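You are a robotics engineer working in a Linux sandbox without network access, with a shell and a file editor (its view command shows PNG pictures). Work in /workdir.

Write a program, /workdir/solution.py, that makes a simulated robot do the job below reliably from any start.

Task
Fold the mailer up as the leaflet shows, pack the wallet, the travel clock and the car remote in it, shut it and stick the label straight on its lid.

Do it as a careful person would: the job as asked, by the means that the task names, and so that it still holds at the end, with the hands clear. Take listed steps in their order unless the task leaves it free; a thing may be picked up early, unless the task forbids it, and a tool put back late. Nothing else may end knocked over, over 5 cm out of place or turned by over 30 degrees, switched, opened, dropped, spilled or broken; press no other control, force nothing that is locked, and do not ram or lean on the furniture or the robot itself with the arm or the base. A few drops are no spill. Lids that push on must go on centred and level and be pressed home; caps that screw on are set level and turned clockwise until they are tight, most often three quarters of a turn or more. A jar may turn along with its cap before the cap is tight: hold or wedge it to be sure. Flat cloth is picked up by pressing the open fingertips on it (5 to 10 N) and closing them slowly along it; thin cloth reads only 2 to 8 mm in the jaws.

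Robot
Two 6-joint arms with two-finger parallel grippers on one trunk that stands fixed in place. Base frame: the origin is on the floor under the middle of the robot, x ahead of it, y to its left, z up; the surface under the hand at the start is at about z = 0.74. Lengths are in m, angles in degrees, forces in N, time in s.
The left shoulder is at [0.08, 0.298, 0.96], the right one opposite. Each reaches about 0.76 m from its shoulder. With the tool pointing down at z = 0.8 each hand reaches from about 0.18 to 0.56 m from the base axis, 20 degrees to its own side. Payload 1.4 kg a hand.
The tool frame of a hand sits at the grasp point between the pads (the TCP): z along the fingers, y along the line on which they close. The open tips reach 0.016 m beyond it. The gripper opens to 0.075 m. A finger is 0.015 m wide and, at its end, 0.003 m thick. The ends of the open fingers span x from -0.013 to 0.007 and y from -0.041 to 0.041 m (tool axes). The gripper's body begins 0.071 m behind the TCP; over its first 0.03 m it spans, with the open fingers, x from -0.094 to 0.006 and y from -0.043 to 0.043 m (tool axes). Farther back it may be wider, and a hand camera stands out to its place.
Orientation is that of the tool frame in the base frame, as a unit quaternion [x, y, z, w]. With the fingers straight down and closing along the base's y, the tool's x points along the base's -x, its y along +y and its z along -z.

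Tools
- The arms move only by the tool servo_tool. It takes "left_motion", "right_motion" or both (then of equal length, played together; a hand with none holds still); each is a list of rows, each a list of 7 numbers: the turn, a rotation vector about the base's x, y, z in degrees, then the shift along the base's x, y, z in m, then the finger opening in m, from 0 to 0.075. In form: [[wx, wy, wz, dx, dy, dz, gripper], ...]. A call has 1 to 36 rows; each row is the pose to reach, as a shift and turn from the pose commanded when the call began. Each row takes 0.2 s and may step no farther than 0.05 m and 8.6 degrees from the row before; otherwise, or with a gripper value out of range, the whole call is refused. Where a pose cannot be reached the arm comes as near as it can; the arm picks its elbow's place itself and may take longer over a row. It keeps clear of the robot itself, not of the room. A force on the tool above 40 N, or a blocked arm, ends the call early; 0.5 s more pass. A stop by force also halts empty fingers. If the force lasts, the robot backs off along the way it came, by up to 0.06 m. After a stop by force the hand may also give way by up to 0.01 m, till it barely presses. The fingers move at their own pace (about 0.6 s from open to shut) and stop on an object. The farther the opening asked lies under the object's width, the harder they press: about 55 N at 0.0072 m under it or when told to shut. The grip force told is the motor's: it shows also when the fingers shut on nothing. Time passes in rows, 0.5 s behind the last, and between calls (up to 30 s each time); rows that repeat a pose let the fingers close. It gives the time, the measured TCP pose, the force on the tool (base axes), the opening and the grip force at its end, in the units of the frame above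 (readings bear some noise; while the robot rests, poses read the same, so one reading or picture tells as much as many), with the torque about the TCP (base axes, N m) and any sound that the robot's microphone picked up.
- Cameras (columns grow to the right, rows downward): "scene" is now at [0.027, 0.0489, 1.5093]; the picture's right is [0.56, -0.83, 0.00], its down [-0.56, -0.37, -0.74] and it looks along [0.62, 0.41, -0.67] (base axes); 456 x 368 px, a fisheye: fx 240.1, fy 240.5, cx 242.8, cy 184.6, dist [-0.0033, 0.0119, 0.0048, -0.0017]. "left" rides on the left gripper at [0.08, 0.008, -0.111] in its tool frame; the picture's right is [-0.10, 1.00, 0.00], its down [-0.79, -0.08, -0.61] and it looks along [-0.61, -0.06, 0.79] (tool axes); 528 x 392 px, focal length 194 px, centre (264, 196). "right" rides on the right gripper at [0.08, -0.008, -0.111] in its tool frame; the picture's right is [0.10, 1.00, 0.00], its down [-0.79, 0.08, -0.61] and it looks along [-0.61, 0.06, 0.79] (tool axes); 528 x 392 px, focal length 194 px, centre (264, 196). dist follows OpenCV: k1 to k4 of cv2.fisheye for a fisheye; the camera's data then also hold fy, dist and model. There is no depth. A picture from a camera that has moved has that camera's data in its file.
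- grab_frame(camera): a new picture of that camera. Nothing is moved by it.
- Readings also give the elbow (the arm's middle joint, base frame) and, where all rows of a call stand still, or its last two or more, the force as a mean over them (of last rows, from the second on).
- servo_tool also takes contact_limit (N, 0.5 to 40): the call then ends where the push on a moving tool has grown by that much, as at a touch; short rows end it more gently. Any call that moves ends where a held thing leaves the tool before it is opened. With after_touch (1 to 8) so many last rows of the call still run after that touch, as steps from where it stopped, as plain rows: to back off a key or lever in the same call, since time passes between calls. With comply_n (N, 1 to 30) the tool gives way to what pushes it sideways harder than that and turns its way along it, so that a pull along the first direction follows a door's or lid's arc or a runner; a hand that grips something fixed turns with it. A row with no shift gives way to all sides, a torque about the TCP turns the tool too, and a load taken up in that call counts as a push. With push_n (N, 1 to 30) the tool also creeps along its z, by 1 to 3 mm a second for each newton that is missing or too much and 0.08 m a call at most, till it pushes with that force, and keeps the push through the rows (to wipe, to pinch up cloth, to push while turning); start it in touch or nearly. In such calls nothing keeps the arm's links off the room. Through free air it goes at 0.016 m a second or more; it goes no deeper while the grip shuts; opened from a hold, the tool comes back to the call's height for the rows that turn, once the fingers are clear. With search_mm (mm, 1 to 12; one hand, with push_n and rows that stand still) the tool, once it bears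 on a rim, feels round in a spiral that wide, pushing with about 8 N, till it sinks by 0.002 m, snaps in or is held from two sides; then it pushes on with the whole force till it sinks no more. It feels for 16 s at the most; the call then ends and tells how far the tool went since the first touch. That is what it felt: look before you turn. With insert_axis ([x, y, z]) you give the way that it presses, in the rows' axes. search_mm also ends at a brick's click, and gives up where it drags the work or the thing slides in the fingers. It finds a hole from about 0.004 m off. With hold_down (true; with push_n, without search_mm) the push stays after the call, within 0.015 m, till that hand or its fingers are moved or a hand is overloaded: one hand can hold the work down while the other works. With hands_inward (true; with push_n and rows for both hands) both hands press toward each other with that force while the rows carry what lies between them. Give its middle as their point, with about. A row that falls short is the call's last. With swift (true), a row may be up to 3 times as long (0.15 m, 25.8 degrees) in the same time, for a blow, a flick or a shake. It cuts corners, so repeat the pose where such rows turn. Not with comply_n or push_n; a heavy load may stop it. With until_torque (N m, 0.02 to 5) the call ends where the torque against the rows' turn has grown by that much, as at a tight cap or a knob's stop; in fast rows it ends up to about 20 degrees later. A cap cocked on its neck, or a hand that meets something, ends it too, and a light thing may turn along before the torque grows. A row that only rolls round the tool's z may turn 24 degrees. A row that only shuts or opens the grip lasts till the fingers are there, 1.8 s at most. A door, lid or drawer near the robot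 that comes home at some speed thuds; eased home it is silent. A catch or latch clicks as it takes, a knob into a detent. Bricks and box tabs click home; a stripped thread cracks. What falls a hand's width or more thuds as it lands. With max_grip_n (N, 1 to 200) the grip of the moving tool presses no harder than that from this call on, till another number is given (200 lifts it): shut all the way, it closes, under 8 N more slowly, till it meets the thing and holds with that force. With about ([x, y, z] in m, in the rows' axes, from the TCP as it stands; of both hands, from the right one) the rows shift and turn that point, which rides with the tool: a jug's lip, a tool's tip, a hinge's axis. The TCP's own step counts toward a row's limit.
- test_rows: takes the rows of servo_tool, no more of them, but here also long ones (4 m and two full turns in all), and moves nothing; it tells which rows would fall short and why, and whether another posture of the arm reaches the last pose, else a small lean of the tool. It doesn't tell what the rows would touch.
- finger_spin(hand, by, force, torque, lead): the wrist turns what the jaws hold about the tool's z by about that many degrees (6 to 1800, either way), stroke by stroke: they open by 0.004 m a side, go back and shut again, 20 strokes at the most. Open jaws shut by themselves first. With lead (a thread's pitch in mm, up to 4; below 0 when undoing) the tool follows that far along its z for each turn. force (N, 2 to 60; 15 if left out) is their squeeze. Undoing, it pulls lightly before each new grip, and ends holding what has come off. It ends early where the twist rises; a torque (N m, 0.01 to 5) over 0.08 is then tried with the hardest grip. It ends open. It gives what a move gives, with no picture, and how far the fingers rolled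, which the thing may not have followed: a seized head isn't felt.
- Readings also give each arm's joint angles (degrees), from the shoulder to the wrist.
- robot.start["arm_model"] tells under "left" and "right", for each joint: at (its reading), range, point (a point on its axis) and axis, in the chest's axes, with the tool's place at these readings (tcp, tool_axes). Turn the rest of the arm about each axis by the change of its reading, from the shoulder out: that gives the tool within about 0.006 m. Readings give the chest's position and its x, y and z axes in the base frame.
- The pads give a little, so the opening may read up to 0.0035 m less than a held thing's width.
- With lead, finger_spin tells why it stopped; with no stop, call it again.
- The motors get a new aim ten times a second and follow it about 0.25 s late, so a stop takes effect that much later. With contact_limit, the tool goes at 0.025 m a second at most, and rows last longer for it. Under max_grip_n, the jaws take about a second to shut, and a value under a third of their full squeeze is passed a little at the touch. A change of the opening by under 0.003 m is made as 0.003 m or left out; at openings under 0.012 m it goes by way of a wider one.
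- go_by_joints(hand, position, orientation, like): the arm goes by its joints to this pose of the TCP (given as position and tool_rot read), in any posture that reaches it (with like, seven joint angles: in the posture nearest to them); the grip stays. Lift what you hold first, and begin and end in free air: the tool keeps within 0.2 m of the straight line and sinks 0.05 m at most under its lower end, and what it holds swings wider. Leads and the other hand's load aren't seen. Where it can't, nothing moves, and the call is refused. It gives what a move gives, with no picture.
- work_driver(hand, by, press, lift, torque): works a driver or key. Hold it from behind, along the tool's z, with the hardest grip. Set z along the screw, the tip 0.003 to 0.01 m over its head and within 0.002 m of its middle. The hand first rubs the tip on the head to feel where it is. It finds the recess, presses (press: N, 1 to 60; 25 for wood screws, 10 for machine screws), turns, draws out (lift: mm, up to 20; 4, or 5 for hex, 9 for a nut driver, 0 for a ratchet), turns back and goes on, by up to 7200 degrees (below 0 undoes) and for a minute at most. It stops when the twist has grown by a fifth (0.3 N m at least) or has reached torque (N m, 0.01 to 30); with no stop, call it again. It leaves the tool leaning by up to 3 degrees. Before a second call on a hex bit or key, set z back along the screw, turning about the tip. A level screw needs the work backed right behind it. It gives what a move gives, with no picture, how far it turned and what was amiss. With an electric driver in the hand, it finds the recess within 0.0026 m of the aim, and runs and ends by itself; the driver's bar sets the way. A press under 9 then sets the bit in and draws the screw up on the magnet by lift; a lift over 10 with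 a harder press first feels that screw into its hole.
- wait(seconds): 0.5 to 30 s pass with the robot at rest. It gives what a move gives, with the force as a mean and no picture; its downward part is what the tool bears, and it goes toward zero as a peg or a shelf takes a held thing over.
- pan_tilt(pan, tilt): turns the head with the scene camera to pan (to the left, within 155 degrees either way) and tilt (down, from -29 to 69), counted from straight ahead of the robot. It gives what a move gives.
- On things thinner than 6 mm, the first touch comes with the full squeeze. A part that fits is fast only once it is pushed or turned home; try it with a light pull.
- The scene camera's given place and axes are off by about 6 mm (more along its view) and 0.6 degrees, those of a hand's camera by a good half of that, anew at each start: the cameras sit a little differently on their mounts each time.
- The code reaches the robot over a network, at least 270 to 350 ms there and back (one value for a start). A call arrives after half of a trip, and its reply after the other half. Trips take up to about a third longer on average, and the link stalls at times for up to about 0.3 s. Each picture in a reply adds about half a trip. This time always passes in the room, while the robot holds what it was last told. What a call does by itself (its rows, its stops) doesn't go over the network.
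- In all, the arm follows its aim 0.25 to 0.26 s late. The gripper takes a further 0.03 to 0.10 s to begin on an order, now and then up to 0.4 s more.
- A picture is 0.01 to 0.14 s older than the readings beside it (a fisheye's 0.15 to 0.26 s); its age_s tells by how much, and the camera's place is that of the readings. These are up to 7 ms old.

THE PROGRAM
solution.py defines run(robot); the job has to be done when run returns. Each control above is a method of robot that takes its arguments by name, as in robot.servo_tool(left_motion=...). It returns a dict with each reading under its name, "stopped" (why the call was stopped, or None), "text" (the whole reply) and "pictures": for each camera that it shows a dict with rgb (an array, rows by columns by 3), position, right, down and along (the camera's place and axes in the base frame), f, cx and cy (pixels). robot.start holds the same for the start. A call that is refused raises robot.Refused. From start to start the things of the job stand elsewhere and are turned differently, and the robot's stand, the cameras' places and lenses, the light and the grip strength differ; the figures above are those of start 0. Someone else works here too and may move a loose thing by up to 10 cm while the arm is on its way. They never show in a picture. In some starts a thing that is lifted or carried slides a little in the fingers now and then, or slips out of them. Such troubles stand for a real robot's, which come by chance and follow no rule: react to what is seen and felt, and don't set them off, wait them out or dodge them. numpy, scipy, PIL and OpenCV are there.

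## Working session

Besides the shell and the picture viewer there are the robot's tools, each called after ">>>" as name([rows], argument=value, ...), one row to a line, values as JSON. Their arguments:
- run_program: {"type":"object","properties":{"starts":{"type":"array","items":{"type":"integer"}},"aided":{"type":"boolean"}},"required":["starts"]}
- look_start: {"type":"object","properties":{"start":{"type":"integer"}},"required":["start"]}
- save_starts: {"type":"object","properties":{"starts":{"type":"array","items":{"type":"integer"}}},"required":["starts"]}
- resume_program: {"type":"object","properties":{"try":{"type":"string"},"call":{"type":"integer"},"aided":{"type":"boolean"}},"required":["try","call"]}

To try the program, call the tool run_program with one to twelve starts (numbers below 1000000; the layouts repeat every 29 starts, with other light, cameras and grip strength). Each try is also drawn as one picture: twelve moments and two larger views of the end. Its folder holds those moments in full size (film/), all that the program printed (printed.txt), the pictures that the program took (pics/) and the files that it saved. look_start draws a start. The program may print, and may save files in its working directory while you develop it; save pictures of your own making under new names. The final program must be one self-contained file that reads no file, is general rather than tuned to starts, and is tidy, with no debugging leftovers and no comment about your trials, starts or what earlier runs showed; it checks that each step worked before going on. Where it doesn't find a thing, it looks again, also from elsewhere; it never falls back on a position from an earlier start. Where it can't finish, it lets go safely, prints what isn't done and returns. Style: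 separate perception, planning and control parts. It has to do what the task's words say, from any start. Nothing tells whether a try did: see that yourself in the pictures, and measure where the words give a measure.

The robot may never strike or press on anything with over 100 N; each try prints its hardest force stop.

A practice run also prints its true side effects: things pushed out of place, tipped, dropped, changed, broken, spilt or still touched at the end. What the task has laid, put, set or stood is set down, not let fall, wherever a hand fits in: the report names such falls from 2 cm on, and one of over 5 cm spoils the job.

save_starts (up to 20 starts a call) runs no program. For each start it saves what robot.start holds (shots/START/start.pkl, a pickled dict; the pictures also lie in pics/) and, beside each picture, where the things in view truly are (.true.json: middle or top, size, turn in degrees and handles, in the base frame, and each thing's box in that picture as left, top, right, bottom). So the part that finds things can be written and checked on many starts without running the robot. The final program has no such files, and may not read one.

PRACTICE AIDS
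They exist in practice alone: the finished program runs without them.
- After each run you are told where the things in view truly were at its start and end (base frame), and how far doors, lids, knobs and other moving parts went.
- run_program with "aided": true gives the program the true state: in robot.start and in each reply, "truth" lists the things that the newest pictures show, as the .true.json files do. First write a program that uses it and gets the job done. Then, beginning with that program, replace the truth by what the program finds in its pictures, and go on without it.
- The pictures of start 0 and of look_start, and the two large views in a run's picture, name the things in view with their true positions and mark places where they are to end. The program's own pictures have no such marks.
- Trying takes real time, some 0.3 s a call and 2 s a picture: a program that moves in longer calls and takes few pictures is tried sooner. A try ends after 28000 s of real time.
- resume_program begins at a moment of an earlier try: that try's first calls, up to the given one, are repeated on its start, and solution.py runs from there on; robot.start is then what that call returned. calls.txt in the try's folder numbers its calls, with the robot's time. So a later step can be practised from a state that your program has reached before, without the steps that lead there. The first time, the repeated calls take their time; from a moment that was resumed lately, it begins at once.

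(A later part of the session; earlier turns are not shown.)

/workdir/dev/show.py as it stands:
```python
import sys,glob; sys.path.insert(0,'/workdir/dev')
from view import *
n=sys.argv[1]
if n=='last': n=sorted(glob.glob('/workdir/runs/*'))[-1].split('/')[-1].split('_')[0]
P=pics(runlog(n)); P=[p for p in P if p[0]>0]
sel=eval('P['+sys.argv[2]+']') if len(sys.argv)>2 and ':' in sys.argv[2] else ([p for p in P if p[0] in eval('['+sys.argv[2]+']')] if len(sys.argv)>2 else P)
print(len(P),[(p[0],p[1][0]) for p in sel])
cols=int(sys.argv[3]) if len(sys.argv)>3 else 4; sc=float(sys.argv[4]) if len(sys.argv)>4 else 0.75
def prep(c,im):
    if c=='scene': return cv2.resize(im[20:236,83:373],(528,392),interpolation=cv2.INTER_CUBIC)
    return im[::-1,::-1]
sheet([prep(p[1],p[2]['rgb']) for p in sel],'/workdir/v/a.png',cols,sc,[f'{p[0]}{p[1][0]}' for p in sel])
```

```bash
cd /workdir; cat dev/lib5.py dev/kin.py dev/harness.py dev/util.py dev/flatfit.py
```

```text
from lib4 import *
import lib0, lib1, lib2, lib3
def solve(s,p,R,F=None):
    B=mat(D(s.x[12:15])); a,m=ik(s.h,B.T@(np.asarray(p)-s.b0-s.x[15:18]/1000)+s.b0,B.T@R)
    a=a-D(s.x[:6]); a=a-SAG*grav(s.h,a)
    if F is not None:
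        t,T,P,A=chain(s.h,a); tau=((np.cross(t+T@np.array(getattr(s,'pt',(0,0,0.016)))-P,F[:3])+F[3:])*A).sum(1); a=a+tau*(1/STIFF+SAG)
    return a,m
lib0.Arm.solve=solve
def lpath(s,h,way,v=0.01,w=6,g=None):
    A=s.arm[h]; out=[]; g=A.g if g is None else g; six=lambda F: np.r_[F,np.zeros(6-len(F))]
    for wp in way:
        p,R,g,F,A.pt=wp; F0=six(getattr(A,'F',np.zeros(3))); A.F=F=six(F); p0,R0=A.goal; d=rv(R@R0.T); pt=np.array(A.pt); c0,c=p0+R0@pt,p+R@pt
        n=max(1,int(np.ceil(max(np.linalg.norm(p-p0)/v,np.linalg.norm(d)/D(w),np.linalg.norm((F-F0)*[1,1,1,10,10,10])/2.5)-1e-6)))
        for i in range(1,n+1):
            Ri=mat(d*i/n)@R0; pi=c0+(c-c0)*i/n-Ri@pt; a,m=A.solve(pi,Ri,F0+(F-F0)*i/n); out.append((a,g,A.solve(pi,Ri)[0]))
            if m<0: raise RuntimeError('UNREACHABLE %s %s %s'%(h,p,np.degrees(a).round()))
        A.goal=(p,R)
    return out
Bot.lpath=lpath
def heel(S,x,z,g,f=0,lam=0,psi=0,fx=0,P=0,fw=44,y=-32):
    """palm on the roll; lam, psi swing the tips outward; P: outward push of the inner fingertip, borne by the palm"""
    R=rz(D(-psi))@ry(D(-lam))@bo(fw,0,0); w=list(Q(S,[x,y,z],R,g,(-fx,0,-f),d=76,px=8))
    w[3]=np.r_[w[3],np.cross(w[1]@[-0.008,0,0.073],S.b.Fb([S.s*P,0,0]))]; return w
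def reanchor(b):
    if DRY[0] is not None: return
    for h,A in b.arm.items():
        A.des=A.cmd=ik(h,np.array(b.last[h+'_position']),Rot.from_quat(b.last[h+'_tool_rot']).as_matrix())[0]; A.goal=A.pose(A.cmd); A.F=np.zeros(3)
BOX=dict(fw=90,bw=90,**{k+n:90 for k in 'rl' for n in('ow','wt','iw','fe','be')})
def tpin(S,g,f=0,up=0,a=0,x=30,r=30,ln=20,fy=0):
    c,s=cs(a); r=r+up; return Q(S,[x,49-r*s,167.5+r*c],rotx(a)@bo(0,ln,90),g,(0,fy,-f),d=0)
def wing(S,a,f=1,r=48,v=55,off=0,yaw=-90):
    F=f*I(a,[0,15,160],[0,3.5,3]); R=bo(0,I(a,[0,160],[50,60]),yaw,I(a,[0,40,160],[10,0,-45]))
    return push(S,'rlw',dict(bw=90,rlw=a),np.array([87+r,120+v]),R,F,off)
def foldwing(S,top=160):
    b=S.b; w=S.n['w']; st=dict(BOX,**getattr(b,'k_st',{})); b.exp=st; b.skip=(w+'lw','tf')
    S.goto(w=S.P([200,90,200],0,45,-60)); S.move(0.02,w=[wing(S,0,0,r=90,off=20),wing(S,0,0,off=12)],hold=0); b.st('at wing','')
    for a0,a1 in((0,40),(40,100),(100,top)):
        sweep(b,w+'lw',a0,a1,**st); S.move(0.006,w=[wing(S,a) for a in range(a0+5,a1+1,5)]); b.st('w%d'%a1,'lr')
    b.exp=None; S.move(w=[wing(S,a,0) for a in range(top-10,79,-10)]+[wing(S,80,0,off=20),wing(S,80,0,off=70,v=100)]); b.st('rest','')
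    b.k_st={**getattr(b,'k_st',{}),w+'lw':95}
def tpin(S,g,f=0,up=0,a=0,x=45,r=32,ln=50,fy=0):
    c,s=cs(a); r=r+up; return Q(S,[x+up,49-r*s,167.5+r*c],rotx(a)@bo(0,ln,90),g,(0,fy,-f),d=0)
def wing(S,a,f=1,r=48,v=55,off=0):
    F=f*I(a,[0,15,160],[0,3.5,3]); x=[0,40,100,160]; R=bo(0,I(a,x,[42,48,52,65]),30,I(a,x,[-22,-25,-30,-50]))
    return push(S,'rlw',dict(bw=90,rlw=a),np.array([87+r,120+v]),R,F,off)
def holdtuck(S,f=8):
    S.goto(w=S.P([190,20,240],0,50,60,head=-20)); S.goto(w=tpin(S,30,up=50)); S.move(w=[tpin(S,30)],hold=0); S.move(w=[tpin(S,0)],hold=4); S.move(w=[tpin(S,0,f)]); S.b.st('tuck',S.n['w'])
def droptuck(S):
    S.move(w=[tpin(S,0)]); S.move(w=[tpin(S,30)],hold=3); S.move(0.02,w=[tpin(S,30,up=50)],hold=0)
def foldwing(S,top=160):
    b=S.b; w=S.n['w']; st=dict(BOX,**getattr(b,'k_st',{})); b.exp=st; b.skip=(w+'lw','tf')
    S.goto(w=S.P([210,70,170],0,45,30,head=-25)); S.move(0.02,w=[wing(S,0,0,r=90,off=20),wing(S,0,0,off=12)],hold=0); b.st('at wing','')
    for a0,a1 in((0,40),(40,100),(100,top)):
        sweep(b,w+'lw',a0,a1,**st); S.move(0.006,w=[wing(S,a) for a in range(a0+5,a1+1,5)]); b.st('w%d'%a1,'lr')
    b.exp=None; S.move(w=[wing(S,a,0) for a in range(top-10,79,-10)]+[wing(S,80,0,off=20),wing(S,80,0,off=70,v=120)]); b.st('rest','')
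    b.k_st={**getattr(b,'k_st',{}),w+'lw':95}
def lidpts(phi,beta,rt,rl):
    A=np.array([49,72.5])+95*np.array(cs(phi+90))
    return A+rt*np.array(cs(phi+beta+90))+1.5*np.array(cs(phi+beta)),A-rl*np.array(cs(phi+90))+1.5*np.array(cs(phi))
def vtip(S,P,fwd,g,F=(0,0),side=1,ln=25,x=0): return Q(S,[x,*P],rotx(fwd)@bo(0,ln,90),g,(0,*F),side=side,d=0,px=5)
def vpush(S,phi,beta,f=1,off=0):
    P,_=lidpts(phi,beta,I(beta,[35,100],[48,37]),0); n=f*I(beta,[35,80],[1,7]); P=P+[I(beta,[60,100],[3,0]),off]
    return vtip(S,P,I(beta,[60,115],[0,-8]),75,(n*I(beta,[35,70,115],[-0.4,0.15,0.25]),-n),ln=35)
def vhold(S,phi,beta=125,rt=35,f=4,dg=0):
    P,B=lidpts(phi,beta,rt,rt-3); d=B-P; return vtip(S,P,np.degrees(np.arctan2(d[1],d[0])),np.hypot(*d)+dg,(0,-f),ln=I(phi,[20,50],[35,25]))
def lidpush(S,phi,fwd=0,g=60,f=5,rl=32): return vtip(S,lidpts(phi,0,0,rl)[1],fwd,g,(0,-f),side=-1)
def vpush(S,phi,beta,f=1,off=0):
    P,_=lidpts(phi,beta,I(beta,[35,100],[48,37]),0); n=f*I(beta,[35,80],[1,7]); P=P+[I(beta,[60,100],[3,0]),off]
    return vtip(S,P,I(beta,[60,115],[0,-8]),75,(n*I(beta,[35,70,115],[-0.4,0.15,0.25]),-n),ln=I(beta,[35,100],[52,38]))
def tfork(S,beta,f=1,phi=4,r=36,x=45):
    P,_=lidpts(phi,beta,r,0)
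    return Q(S,[x,*P],rotx(min(beta+phi,65))@bo(0,50,90),I(beta,[60,110],[3,40]),(0,1.5*f,-9*f),side=-1,d=0)
def vpush(S,phi,beta,f=1,off=0):
    P,_=lidpts(phi,beta,I(beta,[50,100],[45,37]),0); n=f*I(beta,[50,80],[2,8]); P=P+[0,off]
    return vtip(S,P,I(beta,[60,115],[0,-8]),75,(n*0.2,-n),ln=I(beta,[35,100],[52,42]))
def wpin(S,g,f=0,up=0,aw=82,u=38,v=42,fw=52,fy=0):
    c,s=cs(aw); R=rz(D(90-aw))@bo(fw,0,0)
    return Q(S,np.array([87+u*c,49-u*s,72.5+v])-up*R[:,2],R,g,(0,fy,-f),d=0)
def wpin(S,g,f=0,up=0,aw=76,u=42,v=52,fw=55,fy=0):
    c,s=cs(aw); R=rz(D(90-aw))@bo(fw,0,0)
    return Q(S,np.array([87+u*c,49-u*s,72.5+v])-up*R[:,2],R,g,(0,fy,-f),d=0)
def tfork(S,beta,f=1,phi=2,r=36,x=45):
    P,_=lidpts(phi,beta,r,0); c,s=cs(beta)
    return Q(S,[x,*P],rotx(min(beta+phi,65))@bo(0,50,90),I(beta,[60,110],[3,40]),(0,-4*f*c,-8.5*f*s),side=-1,d=0)
def vhold(S,phi,beta=125,rt=35,f=4,dg=0):
    P,B=lidpts(phi,beta,rt,rt-3); d=B-P; return vtip(S,P,np.degrees(np.arctan2(d[1],d[0])),np.hypot(*d)+dg,(0,-f*I(phi,[5,25],[0.3,1])),ln=I(phi,[5,50],[55,28]))
def vpush(S,phi,beta,f=1,off=0,r=47):
    P,_=lidpts(phi,beta,r,0); n=f*I(beta,[38,70],[1,7.5]); P=P+[I(beta,[50,90],[2,0]),off]; c,s=cs(beta)
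    return vtip(S,P,I(beta,[60,115],[0,-8]),75,(-0.6*n*c,-n*max(s,0.9)),ln=I(beta,[35,100],[52,48]))
def vhold(S,phi,beta=125,rt=45,f=4,dg=0,n=0):
    P,B=lidpts(phi,beta,rt,rt-12); d=B-P; return vtip(S,P,np.degrees(np.arctan2(d[1],d[0])),np.hypot(*d)+dg,(0.3*n,-n-f*I(phi,[5,25],[0.3,1])),ln=I(phi,[5,50],[50,28]))
def vpush(S,phi,beta,f=1,off=0,r=42):
    P,_=lidpts(phi,beta,r,0); n=f*I(beta,[38,70],[1,6]); c,s=cs(beta); P=P+[I(beta,[50,90],[2,0]),0]+off*np.array([c,s])
    return vtip(S,P,I(beta,[60,115],[0,-8]),75,(-0.6*n*c,-n*max(s,0.9)),ln=I(beta,[35,100],[52,48]))
def vhold(S,phi,beta=138,rt=38,f=4,dg=0,n=0):
    P,B=lidpts(phi,beta,rt,rt-3); d=B-P; return vtip(S,P,np.degrees(np.arctan2(d[1],d[0])),np.hypot(*d)+dg,(0.3*n,-n-f*I(phi,[5,25],[0.3,1])),ln=I(phi,[5,50],[50,28]))
def lidpush(S,phi,fwd=0,g=60,f=5,rl=35): return vtip(S,lidpts(phi,0,0,rl)[1],fwd,g,(0,-f),side=-1)
def actual(b,h):
    """true place of the working point, with the links' give under the load that the command's offset implies"""
    A=b.arm[h]; q=b.q(h); tau=(A.cmd-A.sg*LAG-q)*STIFF; p,R=A.pose(q-SAG*tau); return p+R@A.pt
def trim(b,h,wp,axes=(0,1,2),n=3,tol=2,fmax=12,gain=0.8):
    """corrects the force that goes with the waypoint till the point is there"""
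    wp=list(wp); A=b.arm[h]; M=rz(b.box[2])[:,list(axes)]
    for i in range(n if DRY[0] is None else 0):
        e=M.T@(wp[0]+wp[1]@wp[4]-actual(b,h))
        if np.linalg.norm(e)<tol/1000: break
        t,T,P,Ax=chain(h,A.des); J=np.cross(Ax,t+T@wp[4]-P)@M; C=J.T@(J*(1/STIFF+SAG)[:,None])
        F=wp[3]+gain*M@np.linalg.solve(C,e); wp[3]=F*min(1,fmax/np.linalg.norm(F)); b.move(hold=2,**{h[0]:[wp]})
    return rz(b.box[2]).T@wp[3]
def vpush(S,phi,beta,f=1,off=0,r=42):
    P,_=lidpts(phi,beta,r,0); n=f*I(beta,[38,70],[1,5.5]); c,s=cs(beta); P=P+[I(beta,[50,90],[2,0]),0]+off*np.array([c,s])
    return vtip(S,P,I(beta,[60,115],[0,-8]),75,(-0.8*n*c,-n*s),ln=I(beta,[35,100],[52,48]))
def vhold(S,phi,beta=122,rt=34,f=4,dg=0,n=0,up=0):
    P,B=lidpts(phi,beta,rt,rt-12); d=B-P; return vtip(S,P+[0,up],np.degrees(np.arctan2(d[1],d[0])),np.hypot(*d)+dg,(0.3*n,-n-f*I(phi,[0,20],[0,1])),ln=I(phi,[5,50],[48,28]))
def lidpush(S,phi,fwd=0,g=60,f=5,rl=24): return vtip(S,lidpts(phi,0,0,rl)[1],fwd,g,(0,-f),side=-1)
def lpin(S,g,back=0,up=0,ln=68,hd=-35,x=19,y=-22,z=75.3):
    R=bo(0,ln,0,hd); u=R[:,2]*[1,1,0]; u/=np.linalg.norm(u)
    return Q(S,np.array([x,y,z+up-3*np.cos(D(ln))])-back*u,R,g,d=0)
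def lpin(S,g,back=0,up=0,fw=45,yaw=90,x=0,y=-24,z=75.3):
    R=bo(fw,0,yaw)
    return Q(S,np.array([x,y-back,z+up]),R,g,d=0)
import numpy as np
from scipy.spatial.transform import Rotation as Rot
SIDE={'left':1,'right':-1}
def rx(a): c,s=np.cos(a),np.sin(a); return np.array([[1,0,0],[0,c,-s],[0,s,c]])
def ry(a): c,s=np.cos(a),np.sin(a); return np.array([[c,0,s],[0,1,0],[-s,0,c]])
def rz(a): c,s=np.cos(a),np.sin(a); return np.array([[c,-s,0],[s,c,0],[0,0,1]])
D=np.radians
UP=0.264; FORE=np.array([-0.06,0,0.245]); WR=0.074; TOOL=np.array([0.0443,0,0.1662])
LO=D([-148,-88,2,-88,-88,-118]); HI=D([148,118,175,88,88,118])
def joints(hand,q):
    s=SIDE[hand]; return D([-s*q[0],q[1],q[3],q[4],-s*(q[5]-90),-s*q[6]])
def chain(hand,a):
    R=rz(a[0]); p0=np.array([0.06,0.3*SIDE[hand],0.96]); P=[p0]; A=[R[:,2]]
    p=p0+R@[0.02,0,0]; P.append(p); A.append(R[:,1]); R=R@ry(a[1])
    p=p+R@[0,0,UP]; P.append(p); A.append(R[:,1]); R=R@ry(a[2])
    p=p+R@FORE; P.append(p); A.append(R[:,1]); R=R@ry(a[3])
    p=p+R@[0,0,WR]; P.append(p); A.append(R[:,0]); R=R@rx(a[4])
    P.append(p); A.append(R[:,2]); R=R@rz(a[5])
    return p+R@TOOL,R,np.array(P),np.array(A)
def fk(hand,a): return chain(hand,a)[:2]
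def ik(hand,p,R):
    w=np.asarray(p)-R@TOOL-[0.06,0.3*SIDE[hand],0.96]
    a0=np.arctan2(w[1],w[0]); M=rz(-a0)@R
    a4=-np.arcsin(np.clip(M[1,2],-1,1)); th=np.arctan2(M[0,2],M[2,2])%(2*np.pi); a5=np.arctan2(M[1,0],M[1,1])
    u=np.hypot(w[0],w[1])-0.02-WR*np.sin(th); v=w[2]-WR*np.cos(th)
    L=np.linalg.norm(FORE); d=np.hypot(u,v); c=(d*d-UP*UP-L*L)/(2*UP*L)
    e=np.arccos(np.clip(c,-1,1)); a1=np.arctan2(u,v)-np.arctan2(L*np.sin(e),UP+L*np.cos(e)); a2=e+np.arctan2(0.06,0.245)
    a=np.array([a0,a1,a2,th-a1-a2,a4,a5])
    margin=min(np.min(a-LO),np.min(HI-a),(UP+L-d)*10)
    return a,margin
DOWN=np.diag([-1.,1,-1])
import numpy as np, pickle, time, traceback
from scipy.spatial.transform import Rotation as Rot
from kin import *
class Rec:
    def __init__(s,robot):
        s.r=robot; s.start=robot.start; s.Refused=robot.Refused; s.log=[('start',{},robot.start)]
    def __getattr__(s,n):
        f=getattr(s.r,n)
        def g(**k):
            r=f(**k); s.log.append((n,k,r)); return r
        return g
    def dump(s): pickle.dump(s.log,open('log.pkl','wb'))
def rv(R): return Rot.from_matrix(R).as_rotvec()
def mat(v): return Rot.from_rotvec(v).as_matrix()
def orient(tilt,az,yaw):
    """tool down, turned by yaw about the vertical, then tipped by tilt so that the tips point toward azimuth az"""
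    ax=np.array([np.sin(D(az)),-np.cos(D(az)),0]); return mat(ax*D(tilt))@rz(D(yaw))@DOWN
import numpy as np, cv2, pickle, json
from scipy.spatial.transform import Rotation as Rot
def load(s): return pickle.load(open(f'/workdir/shots/{s}/start.pkl','rb'))
def truth(s):
    T={}
    for c in ['scene','left','right']:
        for t in json.load(open(f'/workdir/shots/{s}/pics/000_{c}.true.json'))['things']: T[t['name']]=t
    return T
def camR(p):
    R=np.array([p['right'],p['down'],p['along']],float).T
    u,_,v=np.linalg.svd(R); return u@v
def project(p,P):
    P=np.asarray(P,float); X=(P-np.asarray(p['position']))@camR(p)
    if p.get('model')=='fisheye':
        r=np.hypot(X[...,0],X[...,1]); th=np.arctan2(r,X[...,2]); k=p['dist']
        d=th*(1+k[0]*th**2+k[1]*th**4+k[2]*th**6+k[3]*th**8)/np.maximum(r,1e-9)
        return np.stack([p['f']*d*X[...,0]+p['cx'],p['fy']*d*X[...,1]+p['cy']],-1)
    z=np.maximum(X[...,2],1e-6)
    return np.stack([p['f']*X[...,0]/z+p['cx'],p['f']*X[...,1]/z+p['cy']],-1)
def ray(p,uv):
    uv=np.asarray(uv,float)
    x=(uv[...,0]-p['cx'])/p['f']; y=(uv[...,1]-p['cy'])/p.get('fy',p['f'])
    if p.get('model')=='fisheye':
        d=np.hypot(x,y); th=d.copy(); k=p['dist']
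        for _ in range(10): th=d/(1+k[0]*th**2+k[1]*th**4+k[2]*th**6+k[3]*th**8)
        s=np.sin(th)/np.maximum(d,1e-9); v=np.stack([x*s,y*s,np.cos(th)],-1)
    else: v=np.stack([x,y,np.ones_like(x)],-1)
    return v@camR(p).T
def onplane(p,uv,z):
    v=ray(p,uv); o=np.asarray(p['position']); return o+v*((z-o[2])/v[...,2])[...,None]
def topview(p,z=0.741,x0=0.05,x1=0.95,y0=-0.75,y1=0.75,res=0.002):
    xs=np.arange(x1,x0,-res); ys=np.arange(y1,y0,-res)
    X,Y=np.meshgrid(xs,ys,indexing='ij'); uv=project(p,np.stack([X,Y,np.full_like(X,z)],-1)).astype(np.float32)
    return cv2.remap(p['rgb'],uv[...,0],uv[...,1],cv2.INTER_CUBIC)
import numpy as np, cv2
from scipy.ndimage import map_coordinates
from scipy.optimize import least_squares
from kin import *
from util import *
def mat(v): return Rot.from_rotvec(v).as_matrix()
def rv(R): return Rot.from_matrix(R).as_rotvec()
HALF=[(12,-120.7),(95,-120.7),None,(97,-118.7),(115.6,-117.2),(140.6,-102.5),(140.6,-57),None,(145,-50.9),(170,-50.9),None,(173,-46.7),(246.2,-43.6),(246.2,-12),None,(246.2,12),(246.2,43.6),(173,46.7),None,(170,50.9),(145,50.9),None,(140.6,57),(140.6,102.5),(115.6,117.2),None,(110,128.2),(120,134.2),(130.3,142.2),(140.6,152.3),(149.6,163.5),(149.6,186.9),(90,208.2),None,(83,218),(83,258),None,(62,280.5),(0,280.5)]
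def samples(half=HALF,step=4):
    P=[];N=[]
    for a,b in zip(half,half[1:]):
        if a is None or b is None: continue
        a=np.array(a,float);b=np.array(b,float);L=np.linalg.norm(b-a);n=max(1,int(L/step)); t=(b-a)/L
        for i in range(n):
            p=a+(b-a)*(i+.5)/n
            for s in (1,-1): P.append([s*p[0],p[1],3]); N.append([s*t[1],-t[0],0])
    return np.array(P)/1000,np.array(N)
def proj(R,o,K,P):
    X=(P-o)@R; z=np.maximum(X[:,2],1e-3); x=X[:,:2]/z[:,None]; r2=(x**2).sum(1,keepdims=True)
    return K[0]*x*(1+K[3]*r2)+K[1:3]
def edges(rgb,R,o,K,P,N,rad):
    f=rgb.astype(np.float32); g=cv2.GaussianBlur(f[...,0]-0.6*f[...,2],(0,0),0.7); ch=cv2.GaussianBlur(np.log((f[...,0]+5)/(f[...,2]+5)),(0,0),1.0)
    T=np.cross(N,[0,0,1]); u=proj(R,o,K,P); t=proj(R,o,K,P+T*1e-4)-u; n=np.stack([t[:,1],-t[:,0]],1); n/=np.linalg.norm(n,axis=1,keepdims=True)+1e-12
    n*=np.sign(((proj(R,o,K,P+N*1e-4)-u)*n).sum(1))[:,None]
    s=np.arange(-rad-4,rad+4.01,0.5); Q=u[:,None]+n[:,None]*s[None,:,None]
    G=map_coordinates(g,[Q[...,1],Q[...,0]],order=1,cval=np.nan); C=map_coordinates(ch,[Q[...,1],Q[...,0]],order=1,cval=np.nan)
    d=G[:,6:-10]-G[:,10:-6]; ok=(C[:,:-16]>0.25)&(C[:,16:]<-0.12)
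    d=np.nan_to_num(d); sc=np.where(ok,d,0); k=np.clip(sc.argmax(1),1,d.shape[1]-2); i=np.arange(len(P))
    a,b,c=d[i,k-1],d[i,k],d[i,k+1]; off=s[8:-8][k]+0.5*np.clip(0.5*(a-c)/np.minimum(a-2*b+c,-1e-6),-1,1)
    good=(sc[i,k]>8)&(((P-o)@R)[:,2]>0.02)
    return good,u+n*off[:,None],n
def fitpose(rgb,R,o,K,P,N,rads=(25,15,8,4,3,2)):
    for rad in rads:
        good,q,n=edges(rgb,R,o,K,P,N,rad)
        def res(x): return np.r_[((proj(mat(x[:3])@R,o+x[3:],K,P[good])-q[good])*n[good]).sum(1),x*3]
        x=least_squares(res,np.zeros(6),loss='cauchy',f_scale=rad/5).x; r=res(x)[:-6]
        R=mat(x[:3])@R; o=o+x[3:]
    return R,o,good,q,n,r
```

```bash
cd /workdir; cat dev/geo.py dev/clear.py dev/dry.py dev/res.sh; python3 dev/t7.py
```

```text
"""articulated mailer and clearance checks (mm, box frame)"""
import numpy as np
from kin import *
from harness import orient, mat, rv
from clear import armparts, pair, handparts
def mirror(P): return [(-x,y) for x,y in P[::-1]]
def rect(x0,x1,y0,y1): return [(x0,y0),(x1,y0),(x1,y1),(x0,y1)]
EAR=[(95,52.5),(140.6,57),(140.6,102.5),(115.6,117.2),(95,118.7)]
WING=[(87,123),(110,128.2),(120,134.2),(130.3,142.2),(140.6,152.3),(149.6,163.5),(149.6,186.9),(87,209)]
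# name: parent, hinge point, axis, outline
PAN={'base':(None,None,None,rect(-98,98,-49,49)),
 'fw':('base',(0,-49),(-1,0),rect(-95,95,-120.7,-49)),
 'bw':('base',(0,49),(1,0),rect(-95,95,49,120)),
 'l':('bw',(0,120),(1,0),rect(-87,87,120,215)),
 'tf':('l',(0,215),(1,0),[(-83,215),(83,215),(83,260),(77,274.5),(63,280.5),(-63,280.5),(-77,274.5),(-83,260)])}
for k,s in (('r',1),('l',-1)):
    m=(lambda P:P) if s>0 else mirror
    PAN[k+'fe']=('fw',(95*s,0),(0,-s),m([(x,-y) for x,y in EAR[::-1]]))
    PAN[k+'be']=('bw',(95*s,0),(0,-s),m(EAR))
    PAN[k+'lw']=('l',(87*s,0),(0,-s),m(WING))
    PAN[k+'ow']=('base',(98*s,0),(0,-s),m(rect(98,170,-51,51)))
    PAN[k+'wt']=(k+'ow',(170*s,0),(0,-s),m(rect(170,176,-47,47)))
    PAN[k+'iw']=(k+'wt',(176*s,0),(0,-s),m([(176,-47),(246.2,-43.6),(249,0),(246.2,43.6),(176,47)]))
def frames(ang,R0=np.eye(3),t0=np.zeros(3)):
    F={}
    for k,(par,h,ax,_) in PAN.items():
        if par is None: F[k]=(R0,t0); continue
        R=mat(np.array([*ax,0.])*D(ang.get(k,0))); h=np.array([*h,1.5]); Rp,tp=F[par]; F[k]=(Rp@R,Rp@(h-R@h)+tp)
    return F
def on(ang,k,x,y,z=1.5):
    R,t=frames(ang)[k]; return R@[x,y,z]+t
EDG={}
for k,v in PAN.items():
    P=np.array(v[3],float); d=np.roll(P,-1,0)-P; n=np.stack([d[:,1],-d[:,0]],1); n/=np.linalg.norm(n,axis=1,keepdims=True); EDG[k]=(n,(n*P).sum(1))
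def pdist(F,k,P):
    R,t=F[k]; Q=(P-t)@R; n,c=EDG[k]; a=(Q[:,:2]@n.T-c).max(1); b=abs(Q[:,2]-1.5)-1.5
    return np.hypot(np.maximum(a,0),np.maximum(b,0))
class Scene:
    def __init__(s,box): s.box=np.array(box,float); s.M=rz(D(box[2])); s.c=np.array([box[0],box[1],0.74])
    def arm(s,h,p,tilt,az,yaw,g=0,side=0,px=0,pz=16,F=None):
        R=rz(D(s.box[2]+90))@(orient(tilt,az,yaw) if np.isscalar(tilt) else tilt); tip=s.M@np.array(p)/1000+s.c
        a,m=ik(h,tip-R@np.array([px,side*g/2,pz])/1000,R); A=armparts(h,a,g/1000)
        return dict(h=h,a=a,m=m,parts=A,tip=tip)
    def vsbox(s,A,F,skip=(),near=22):
        best=(99,'','')
        for part,P in A['parts'].items():
            if part in('upper',): continue
            Q=(P-s.c)@s.M*1000; far=np.linalg.norm(P-A['tip'],axis=1)*1000>near
            if part[0]=='f' and part!='fore': far=((P-A['tip'])@fk(A['h'],A['a'])[1][:,2])<-near/1000
            if far.any(): best=min(best,(Q[far,2].min(),part,'table'))
            for k in F:
                q=Q[far] if k in skip else Q
                if len(q): best=min(best,(pdist(F,k,q).min(),part,k))
        return best
def plat(A):
    best=(99,'')
    for k,P in A['parts'].items():
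        if k=='upper': continue
        front=0.14 if k=='cam' else 0.165
        d=np.linalg.norm(np.maximum(0,np.maximum(P-[front,0.45,0.89],[-1,-0.45,0.8]-P)),axis=1).min()*1000; best=min(best,(d,k))
    return best
def fmt(t): return '%.0f'%t[0]+':'+'/'.join(t[1:])
def draw(S,arms,F,views=((-60,25),(0,89),(0,5),(-90,5)),size=400):
    import cv2
    out=[]
    for az,el in views:
        V=(rz(D(az))@rx(-D(el))); im=np.full((size,size,3),255,np.uint8); sc=size/620
        def pr(Q): X=(np.asarray(Q,float)-[0,30,90])@V; return np.stack([size/2+sc*X[...,0],size/2-sc*X[...,2]],-1)
        for A,c in zip(arms,((220,120,120),(120,120,220))):
            for P in A['parts'].values():
                u=pr((P-S.c)@S.M*1000).astype(int); u=u[((u>=0)&(u<size)).all(1)]; im[u[:,1],u[:,0]]=c
        for k,(R,t) in F.items():
            cv2.polylines(im,[(pr(np.array([(x,y,1.5) for x,y in PAN[k][3]])@R.T+t)*8).astype(np.int32)],True,(0,0,0),1,cv2.LINE_AA,3)
        out.append(im)
    return np.hstack(out)
def ori(fwd,side,yaw,head=0):
    """yaw about the vertical, then leaning to the right by side, then tips forward by fwd, then turned by head"""
    return rz(D(head))@ry(-D(fwd))@rx(D(side))@rz(D(yaw))@DOWN
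def check(boxes,steps):
    """steps: (tag, frames, [(hand, p, R, g, side, pz, skip)...])"""
    for tag,F,hands in steps:
        worst={}
        for box in boxes:
            S=Scene(box); A=[S.arm(h,p,R,0,0,g,sd,0,pz) for h,p,R,g,sd,pz,_ in hands]
            def put(k,v): worst[k]=min(worst.get(k,(1e9,)),v)
            for a,hh in zip(A,hands):
                lim=np.minimum(a['a']-LO,HI-a['a']); j=lim.argmin()
                put(a['h'][0]+'m',(np.degrees(a['m']),'J%d'%(j+1) if lim[j]<=a['m']+1e-9 else 'far')); put(a['h'][0]+'p',plat(a)); put(a['h'][0]+'b',S.vsbox(a,F,hh[6],28))
            if len(A)>1: put('aa',pair(A[0]['parts'],A[1]['parts']))
        print(tag,*[k+'='+fmt(v) for k,v in worst.items() if v[0]<(40 if k!='aa' else 100)])
import numpy as np
from scipy.spatial import cKDTree
from kin import *
def boxpts(lo,hi,step=8):
    g=[np.linspace(a,b,max(2,int(np.ceil((b-a)/step))+1)) for a,b in zip(lo,hi)]
    P=np.stack(np.meshgrid(*g,indexing='ij'),-1).reshape(-1,3); return P[((P==lo)|(P==hi)).any(1)]
def cyl(a,b,r,step=10):
    a,b=np.array(a,float),np.array(b,float); L=np.linalg.norm(b-a); t=(b-a)/L; u=np.cross(t,[0,1,0.01]); u/=np.linalg.norm(u); v=np.cross(t,u)
    n=max(4,int(2*np.pi*r/step)); an=np.arange(n)*2*np.pi/n; ring=np.outer(np.cos(an),u)+np.outer(np.sin(an),v)
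    return np.concatenate([a+t*s+r*ring for s in np.linspace(0,L,max(2,int(L/step)+1))]+[e+r*0.5*ring for e in (a,b)])
def finger():
    P=[]
    for s,x0,x1,t in zip(S:=np.arange(0,77,4.),np.interp(S,[0,56,68,76],[-7,-52,-95,-95]),np.interp(S,[0,76],[6,10]),np.interp(S,[0,20,40,55,66,76],[3,7,12,18,25,25])):
        for x in np.linspace(x0,x1,max(3,int((x1-x0)/6))): P+=[(x,0,16-s),(x,t,16-s)]
    return np.array(P)
FING=finger()
def handparts(h,g):
    g=g*1000; s=SIDE[h]
    return {'f+':FING+[0,g/2,0],'f-':FING*[1,-1,1]-[0,g/2,0],'rail':boxpts([-94,-43,-86],[8,43,-60]),'motor':np.r_[cyl([-44,0,-86],[-44,0,-192],28),boxpts([-92,-18,-106],[-72,18,-86])],
      'cam':np.r_[cyl([-20,0,-116],[80,8*s,-116],4),boxpts([70,8*s-12,-128],[96,8*s+12,-104])]}
def armparts(h,a,g):
    p,T,P,A=chain(h,a); out={k:v/1000@T.T+p for k,v in handparts(h,g).items()}
    R4=rz(a[0])@ry(a[1]+a[2]+a[3]); R3=rz(a[0])@ry(a[1]+a[2])
    out['j5']=cyl([-95,0,0],[-25,0,0],29)/1000@R4.T+P[4]
    out['j4']=np.r_[cyl([0,-35,0],[0.1,35,0],32),cyl([-10,0,0],[-60,0,60],25)]/1000@R4.T+P[3]
    out['fore']=cyl([-60,0,0],[-60,0,245],32,15)/1000@R3.T+P[2]
    out['upper']=cyl(P[1]*1000,P[2]*1000,40,20)/1000
    return out
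def pair(pa,pb):
    na=[k for k in pa for _ in pa[k]]; nb=[k for k in pb for _ in pb[k]]
    d,j=cKDTree(np.concatenate(list(pb.values()))).query(np.concatenate(list(pa.values())),distance_upper_bound=0.08); i=d.argmin()
    return (d[i]*1000,na[i],nb[j[i]]) if np.isfinite(d[i]) else (80,'','')
def platform(pa):
    best=(80,'')
    for k,P in pa.items():
        if k=='upper': continue
        d=np.linalg.norm(np.maximum(0,np.maximum(P-[0.14,0.45,0.89],[-1,-0.45,0.8]-P)),axis=1).min()*1000; best=min(best,(d,k))
    return best
import sys; sys.path.insert(0,'/workdir/dev'); sys.path.insert(0,'/workdir')
import lib3, solution
for box in eval(sys.argv[1]) if len(sys.argv)>1 else [(0.388,0.004,-81),(0.40,0.0,-90),(0.40,0.13,-90),(0.46,0.0,-90),(0.46,0.1,-90)]:
    print(box); lib3.DRY[0]=box; solution.run(None)
cd /workdir; rm -f v/a.png; python3 dev/show.py last "${1:-0:20}" ${2:-4} ${3:-0.75} 2>&1 >/dev/null | tail -1
0 | box 0.41 0.15   22 | wal 0.37 0.54  -57 | clo 0.54 0.52  -55 | rem 0.41 -0.11   50 | fee 0.49 -0.23  -90 | lab 0.44 -0.23  -90
1 | box 0.45 0.01 -132 | wal 0.36 0.34   89 | clo 0.30 0.17   55 | rem 0.41 -0.28   38 | lab 0.35 -0.43  -96
2 | box 0.38 -0.07  -39 | wal 0.31 0.39   -1 | clo 0.52 0.28    6 | rem 0.26 -0.52  117 | fee 0.51 -0.44  -96 | lab 0.46 -0.44  -96
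3 | box 0.45 -0.03  -96 | wal 0.26 0.14  173 | clo 0.27 0.35  132 | rem 0.36 -0.31  -38 | fee 0.37 -0.48 -105 | lab 0.33 -0.47 -105
4 | box 0.42 0.05  -88 | wal 0.52 0.45  -65 | clo 0.35 0.42   59 | rem 0.62 -0.16 -148 | lab 0.57 -0.28 -111
5 | box 0.32 0.00 -100 | wal 0.36 0.36  103 | clo 0.50 0.35  -82 | rem 0.57 -0.24   64 | fee 0.44 -0.43  -80 | lab 0.39 -0.44  -80
6 | box 0.42 0.17   79 | wal 0.37 0.44  -65 | clo 0.53 0.55    0 | rem 0.35 -0.23 -124 | lab 0.58 -0.20 -108
7 | box 0.26 0.12 -111 | wal 0.24 0.49   13 | clo 0.44 0.46   -3 | rem 0.38 -0.25    9 | lab 0.51 -0.17  -53
8 | box 0.55 0.13  106 | wal 0.49 0.42  128 | clo 0.61 0.42 -116 | rem 0.49 -0.43  -71 | lab 0.65 -0.34  -76
9 | box 0.45 0.13 -113 | wal 0.49 0.51  -95 | rem 0.48 -0.15  127 | lab 0.70 -0.30  -85
10 | box 0.25 0.03  -95 | wal 0.55 0.19  -36 | clo 0.42 0.30   70 | rem 0.63 -0.19  124 | fee 0.46 -0.45  -55 | lab 0.42 -0.48  -55
11 | box 0.39 0.00  -81 | wal 0.40 0.49  153 | clo 0.33 0.33   50 | rem 0.54 -0.20   34 | fee 0.42 -0.37 -106 | lab 0.38 -0.35 -106
12 | box 0.39 0.19  -98 | wal 0.46 0.49  -46 | clo 0.61 0.61  142 | rem 0.65 -0.07 -148 | fee 0.57 -0.25  -95 | lab 0.52 -0.25  -95
13 | box 0.46 0.05  -88 | wal 0.49 0.46  -73 | clo 0.69 0.40 -104 | rem 0.73 -0.08    8 | fee 0.54 -0.33  -71 | lab 0.50 -0.34  -71
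14 | box 0.24 -0.05  -95 | wal 0.43 0.17   71 | clo 0.52 0.32 -165 | rem 0.40 -0.30   11 | lab 0.52 -0.36  -98
15 | box 0.35 0.01  -93 | wal 0.24 0.21 -102 | clo 0.32 0.44 -124 | rem 0.22 -0.34   77 | lab 0.51 -0.27  -85
16 | box 0.41 0.09  -86 | wal 0.63 0.44   55 | clo 0.52 0.36  -49 | rem 0.75 -0.09  118 | lab 0.55 -0.31  -91
17 | box 0.30 0.03  -88 | wal 0.48 0.28   39 | clo 0.34 0.45  133 | rem 0.38 -0.31 -167 | lab 0.54 -0.19 -105
18 | box 0.21 0.17  -82 | wal 0.34 0.56 -147 | clo 0.36 0.43  148 | rem 0.24 -0.20  115 | fee 0.43 -0.28  -89 | lab 0.38 -0.28  -89
19 | box 0.38 0.05  -81 | wal 0.55 0.34 -153 | clo 0.51 0.45  123 | rem 0.54 -0.14   -5 | fee 0.44 -0.33  -87 | lab 0.39 -0.33  -87
20 | box 0.43 0.17  -84 | wal 0.55 0.39   -3 | clo 0.63 0.58  -27 | rem 0.38 -0.13 -120 | lab 0.56 -0.14 -106
21 | box 0.47 0.10  -88 | wal 0.32 0.35  119 | clo 0.51 0.48  170 | rem 0.39 -0.24   50 | lab 0.57 -0.33  -94
22 | box 0.43 0.08 -119 | wal 0.29 0.39   62 | clo 0.41 0.42   62 | rem 0.27 -0.22  132 | lab 0.57 -0.32  -54
23 | box 0.38 0.20  -90 | wal 0.33 0.57    2 | clo 0.48 0.48   43 | rem 0.24 -0.16   33 | lab 0.47 -0.27  -67
24 | box 0.37 0.12 -120 | wal 0.51 0.49  130 | clo 0.59 0.37   86 | rem 0.57 -0.09   52 | lab 0.61 -0.21 -125
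25 | box 0.50 0.10   -3 | wal 0.36 0.41   67 | clo 0.50 0.56  -80 | rem 0.46 -0.11   41 | fee 0.50 -0.39  -92 | lab 0.46 -0.39  -92
26 | box 0.46 0.09 -136 | wal 0.37 0.34   91 | clo 0.46 0.41  -40 | rem 0.38 -0.20  -41
27 | box 0.39 0.13 -117 | wal 0.44 0.48 -125 | clo 0.58 0.39  -90 | rem 0.66 -0.06 -139 | fee 0.63 -0.25 -101 | lab 0.58 -0.24 -101
28 | box 0.34 0.06 -127 | wal 0.56 0.19  -97 | clo 0.41 0.38   45 | rem 0.40 -0.26 -104 | lab 0.54 -0.42 -120Traceback (most recent call last):
  File "/workdir/dev/t7.py", line 15, in <module>
    print(T['label'],T['label feeder'],T.keys())
                     ~^^^^^^^^^^^^^^^^
KeyError: 'label feeder'
```

```bash
cd /workdir; for r in 046 047 050 068 071 074 076 077; do d=$(ls -d runs/${r}_*); echo "=== $d"; cat $d/solution.py; done
```

```text
=== runs/046_start11
import sys; sys.path.insert(0,'/workdir/dev')
from lib4 import *
def run(robot):
    b=Bot(robot); b.load('/workdir/runs/005_start11/cal.pkl'); R,L=Side(b,1),Side(b,-1)
    try:
        prise(R); b.retrue(); b.goto(l=L.P([100,0,140],10,0,0)); b.goto(l=L.P([256,0,100],10,0,0)); b.goto(r=R.P([100,0,160],10,0,0)); b.st('swap','')
        prise(L); b.retrue(); b.goto(r=R.P([60,0,150],10,20,0)); b.goto(r=R.P([240,0,130],0,30,0,30)); b.st('both',''); b.save('iw')
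    finally: b.r.dump()
=== runs/047_start11
import sys; sys.path.insert(0,'/workdir/dev')
from lib4 import *
def run(robot):
    b=Bot(robot); b.load('/workdir/runs/046_start11/iw.pkl'); R,L=Side(b,1),Side(b,-1)
    def both(*ks,v=0.01,hold=2): b.move(v,hold,l=[grip(L,**k) for k in ks],r=[grip(R,**k) for k in ks])
    try:
        b.goto(l=grip(L,50,g=30,r=110),r=grip(R,50,g=30,r=110))
        both(dict(a=50,g=30)); both(dict(a=50),hold=4); b.st('pinch')
        both(*[dict(a=a,fz=2) for a in range(55,91,5)]); b.st('90')
        both(dict(lift=10)); b.box=np.array([0.40,0.03,D(-90)]); both(dict(lift=10),dict(lift=0)); b.st('moved')
        both(dict(g=12),hold=3); both(dict(g=12,fw=-25)); both(dict(fw=-25),hold=4); b.st('regrip'); b.look('l')
        for a0,a1 in((0,20),(20,50),(50,80)):
            both(*[dict(fw=-25,tilt=t,dy=t*.4,fz=5) for t in range(a0+5,a1+1,5)]); b.st('t%d'%a1)
        b.look('scene'); wait(b,3)
        both(*[dict(fw=-25,tilt=t,dy=t*.4,fz=2) for t in range(75,-1,-5)]); b.st('flat')
        both(dict(g=12,fw=-25),hold=3); both(dict(g=12,fw=45)); both(dict(fw=45),hold=4); b.st('regrip')
        b.box[0]=0.35
        both(dict(fw=45))
        for a0,a1 in((0,20),(20,50),(50,75)):
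            both(*[dict(fw=45,tilt=-t,dy=-t*.6,fz=5) for t in range(a0+5,a1+1,5)]); b.st('t%d'%a1)
        b.look('scene'); wait(b,3)
        both(*[dict(fw=45,tilt=-t,dy=-t*.6,fz=2) for t in range(70,-1,-5)]); b.st('flat'); b.look('scene'); b.save('bent')
    finally: b.r.dump()
=== runs/050_start11
import sys; sys.path.insert(0,'/workdir/dev')
from lib4 import *
def run(robot):
    b=Bot(robot); b.load('/workdir/runs/047_start11/bent.pkl'); R,L=Side(b,1),Side(b,-1); b.box=np.array([.35,.03,D(-90)])
    def both(*ks,v=0.01,hold=2): b.move(v,hold,l=[grip(L,**k) for k in ks],r=[grip(R,**k) for k in ks])
    try:
        b.box[0]=0.435; both(dict(fw=45,lift=3),dict(fw=45),dict(fw=45,a=72,fz=2)); b.st('moved')
        b.move(l=[grip(L,72,45,g=12)],hold=3); b.retrue(); b.move(l=[grip(L,72,g=12)]); b.move(l=[grip(L,72)],hold=4)
        b.move(l=[grip(L,72,fz=12)]); b.move(r=[grip(R,72,45,g=30),grip(R,55,20,g=30),grip(R,55,g=30,r=130)],hold=3); b.st('anchor')
        b.exp=dict(fw=40,bw=35,liw=72,riw=50); b.skip=('liw',)
        b.goto(r=R.P([60,-130,130],20,15,90)); b.goto(r=R.P([-50,-125,70],18,15,90)); b.move(r=[front(R,40,0,off=15),front(R,40,0)]); b.st('at front'); b.skip=('liw','fw')
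        for a0,a1 in((40,90),(90,145)):
            sweep(b,'fw',a0,a1,bw=35,liw=72,riw=50); b.move(0.006,r=[front(R,a) for a in range(a0+5,a1+1,5)]); b.st('fw%d'%a1)
        b.exp=None; wait(b,8); b.st('held')
        b.move(r=[front(R,a,0) for a in range(140,69,-10)]); b.st('fw rest'); b.look('l')
        b.exp=dict(fw=88,bw=35,liw=72,riw=50); b.skip=('liw','tf')
        b.move(0.03,r=[R.P([-50,-90,130],20,15,90)]); b.goto(r=R.P([170,60,200],20,30,90,50)); b.goto(r=back(R,35,0,x=110,off=20)); b.st('to back')
        b.move(r=[back(R,35,0,off=20),back(R,35,0)]); b.st('at back'); b.look('l','r')
        for a0,a1 in((35,65),(65,100),(100,145)):
            sweep(b,'bw',a0,a1,fw=88,liw=72,riw=50); b.move(0.012,r=[back(R,a) for a in range(a0+5,a1+1,5)]); b.st('bw%d'%a1)
        b.exp=None; b.look('l'); wait(b,8); b.st('held')
        b.move(0.015,r=[back(R,a,0) for a in range(140,84,-5)]+[back(R,85,0,off=20),back(R,85,0,x=170,off=20)]); b.st('bw rest'); b.look('l','r','scene'); b.save('walls')
    finally: b.r.dump()
=== runs/068_start11
import sys; sys.path.insert(0,'/workdir/dev')
from lib4 import *
def run(robot):
    b=Bot(robot); b.load('/workdir/runs/050_start11/walls.pkl'); R,L=Side(b,1),Side(b,-1)
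    try:
        b.retrue(); st=dict(fw=81,bw=79,liw=50,riw=50); b.exp=st; b.skip=('liw','fw')
        b.move(l=[grip(L,72,g=0),grip(L,72,g=30),grip(L,55,g=30),grip(L,55,g=30,r=130)],hold=3); b.goto(l=L.P([150,-40,170],10,30,45,30)); b.retrue()
        holdfront(L); st['fw']=90; b.st('anchor',''); b.retrue()
        ears(R,st,79,90); st['bw']=59; b.retrue(); b.exp=st; hoist(R,35); b.save('raisedR'); roll(R,True); b.save('V'); latch(R); b.save('pressed')
    finally: b.r.dump()
=== runs/071_start11
import sys; sys.path.insert(0,'/workdir/dev')
from lib4 import *
def run(robot):
    b=Bot(robot); b.load('/workdir/runs/058_start11/rolled.pkl'); R,L=Side(b,1),Side(b,-1); S=L; w='l'
    try:
        b.retrue(); st=dict(fw=88,bw=88,liw=50,row=90,rwt=90,riw=90,rfe=90,rbe=90); b.exp=st; b.skip=('liw','fw')
        b.goto(r=R.P([100,-60,170],10,28,60,30)); holdfront(R,88); b.st('anchor','')
        b.move(l=[grip(L,72,g=0),grip(L,72,g=30),grip(L,55,g=30),grip(L,55,g=30,r=130)],hold=0); b.retrue()
        ears(L,st,88,90); b.retrue(); b.exp=st; hoist(L,35); b.save('raisedL'); roll(L,True); tab(b,w); b.save('V')
        S.move(w=[palm(S,95,88,0)],hold=4); b.st('shut',w); tab(b,w)
        if not heard(b,0):
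            S.move(0.004,w=[palm(S,95,77,0,0),palm(S,95,76,0,25)],hold=2); b.st('p25',w); tab(b,w)
            S.move(w=[palm(S,95,76,13,25)],hold=3); b.st('open',w); tab(b,w)
        b.save('p')
    finally: b.r.dump()
=== runs/074_start11
import sys; sys.path.insert(0,'/workdir/dev')
from lib4 import *
def run(robot):
    b=Bot(robot); b.load('/workdir/runs/071_start11/V.pkl'); R,L=Side(b,1),Side(b,-1); S=L; w='l'
    def go(tag,*way,v=0.01,hold=3):
        S.move(v,w=list(way),hold=hold)
        if DRY[0]: b.st(tag)
        else: A=b.ang(); print(tag,[A.get(w+k) for k in('ow','wt','iw')],b.where('left',b.arm['left'].pt),b.last['left_contact_force'],b.last.get('heard',''),end=''); tab(b,w) if all(w+k in A for k in('ow','wt','iw')) else print()
    try:
        go('shut',palm(S,95,84,0))
        go('touch',palm(S,95,76,0,6))
        go('open',palm(S,88,76,28,6))
        for f in (14,22,30): go('f%d'%f,palm(S,88,75,28,f,0,2),v=0.004)
        go('ease',palm(S,88,76,26,0))
        go('up',palm(S,88,82,26,0))
        go('shut',palm(S,95,82,0,0))
        for f in (8,16,24):
            go('f%d'%f,palm(S,95,75,0,f),v=0.004)
        go('open',palm(S,95,75,14,24))
        go('ease',palm(S,95,80,14,0)); b.save('p')
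    finally: b.r.dump()
=== runs/076_start11
import sys; sys.path.insert(0,'/workdir/dev')
from lib5 import *
def run(robot):
    b=Bot(robot); b.load('/workdir/runs/068_start11/V.pkl'); R,L=Side(b,1),Side(b,-1); S=R; w='r'; h='right'
    def go(tag,*way,v=0.01,hold=3):
        S.move(v,w=list(way),hold=hold)
        if DRY[0]: b.st(tag)
        else:
            A=b.ang(); T=rz(b.box[2]).T@b.arm[h].pose(b.q(h))[1]
            print(tag,[round(A.get(k,0)) for k in('fw','bw','row','rwt','riw')],b.where(h,b.arm[h].pt),b.where(h)[0],np.round(b.last[h+'_contact_force']),b.last.get('heard',''),end=''); tab(b,w) if all(w+k in A for k in('ow','wt','iw')) else print()
    try:
        go('shut',heel(S,95,86,0))
        go('yaw',heel(S,96,86,26),heel(S,97,84,26,0,0,-10,1.5),hold=2)
        go('touch',heel(S,97,76,26,0,0,-10,1.5),heel(S,97,75,26,10,0,-10,1.5),v=0.005,hold=2)
        go('mid',heel(S,97,75,26,10,2,0,1,2),hold=2)
        go('roll',heel(S,96,75,26,10,8,0,1,6))
        for f,P in ((17,8),(24,10),(30,14)):
            go('f%d'%f,heel(S,96,75,26,f,8,0,1,P))
            if heard(b,0): break
        b.save('p')
        go('ease',heel(S,96,80,26))
    finally: b.r.dump()
=== runs/077_start11
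import sys; sys.path.insert(0,'/workdir/dev')
from lib5 import *
def run(robot):
    b=Bot(robot); b.load('/workdir/runs/076_start11/p.pkl'); R,L=Side(b,1),Side(b,-1); S=R; w='r'; h='right'
    def go(tag,*way,v=0.01,hold=3):
        S.move(v,w=list(way),hold=hold)
        if DRY[0]: b.st(tag)
        else:
            A=b.ang(); T=rz(b.box[2]).T@b.arm[h].pose(b.q(h))[1]
            print(tag,[round(A.get(k,0)) for k in('fw','bw','row','rwt','riw')],b.where(h,b.arm[h].pt),b.where(h)[0],np.round(b.last[h+'_contact_force']),b.last.get('heard',''),end=''); tab(b,w) if all(w+k in A for k in('ow','wt','iw')) else print()
    try:
        go('f24',heel(S,96,75,26,24,8,0,1,10),hold=1)
        for g in (22,18,14,0):
            go('g%d'%g,heel(S,96,75,g,24,8,0,1,10),hold=4)
            if heard(b,0): break
        else:
            go('flat',heel(S,95,75,0,28,0,0,1,0))
            go('open',heel(S,95,75,14,28,0,0,1,0))
        b.save('p')
        go('ease',heel(S,96,80,26))
    finally: b.r.dump()
```

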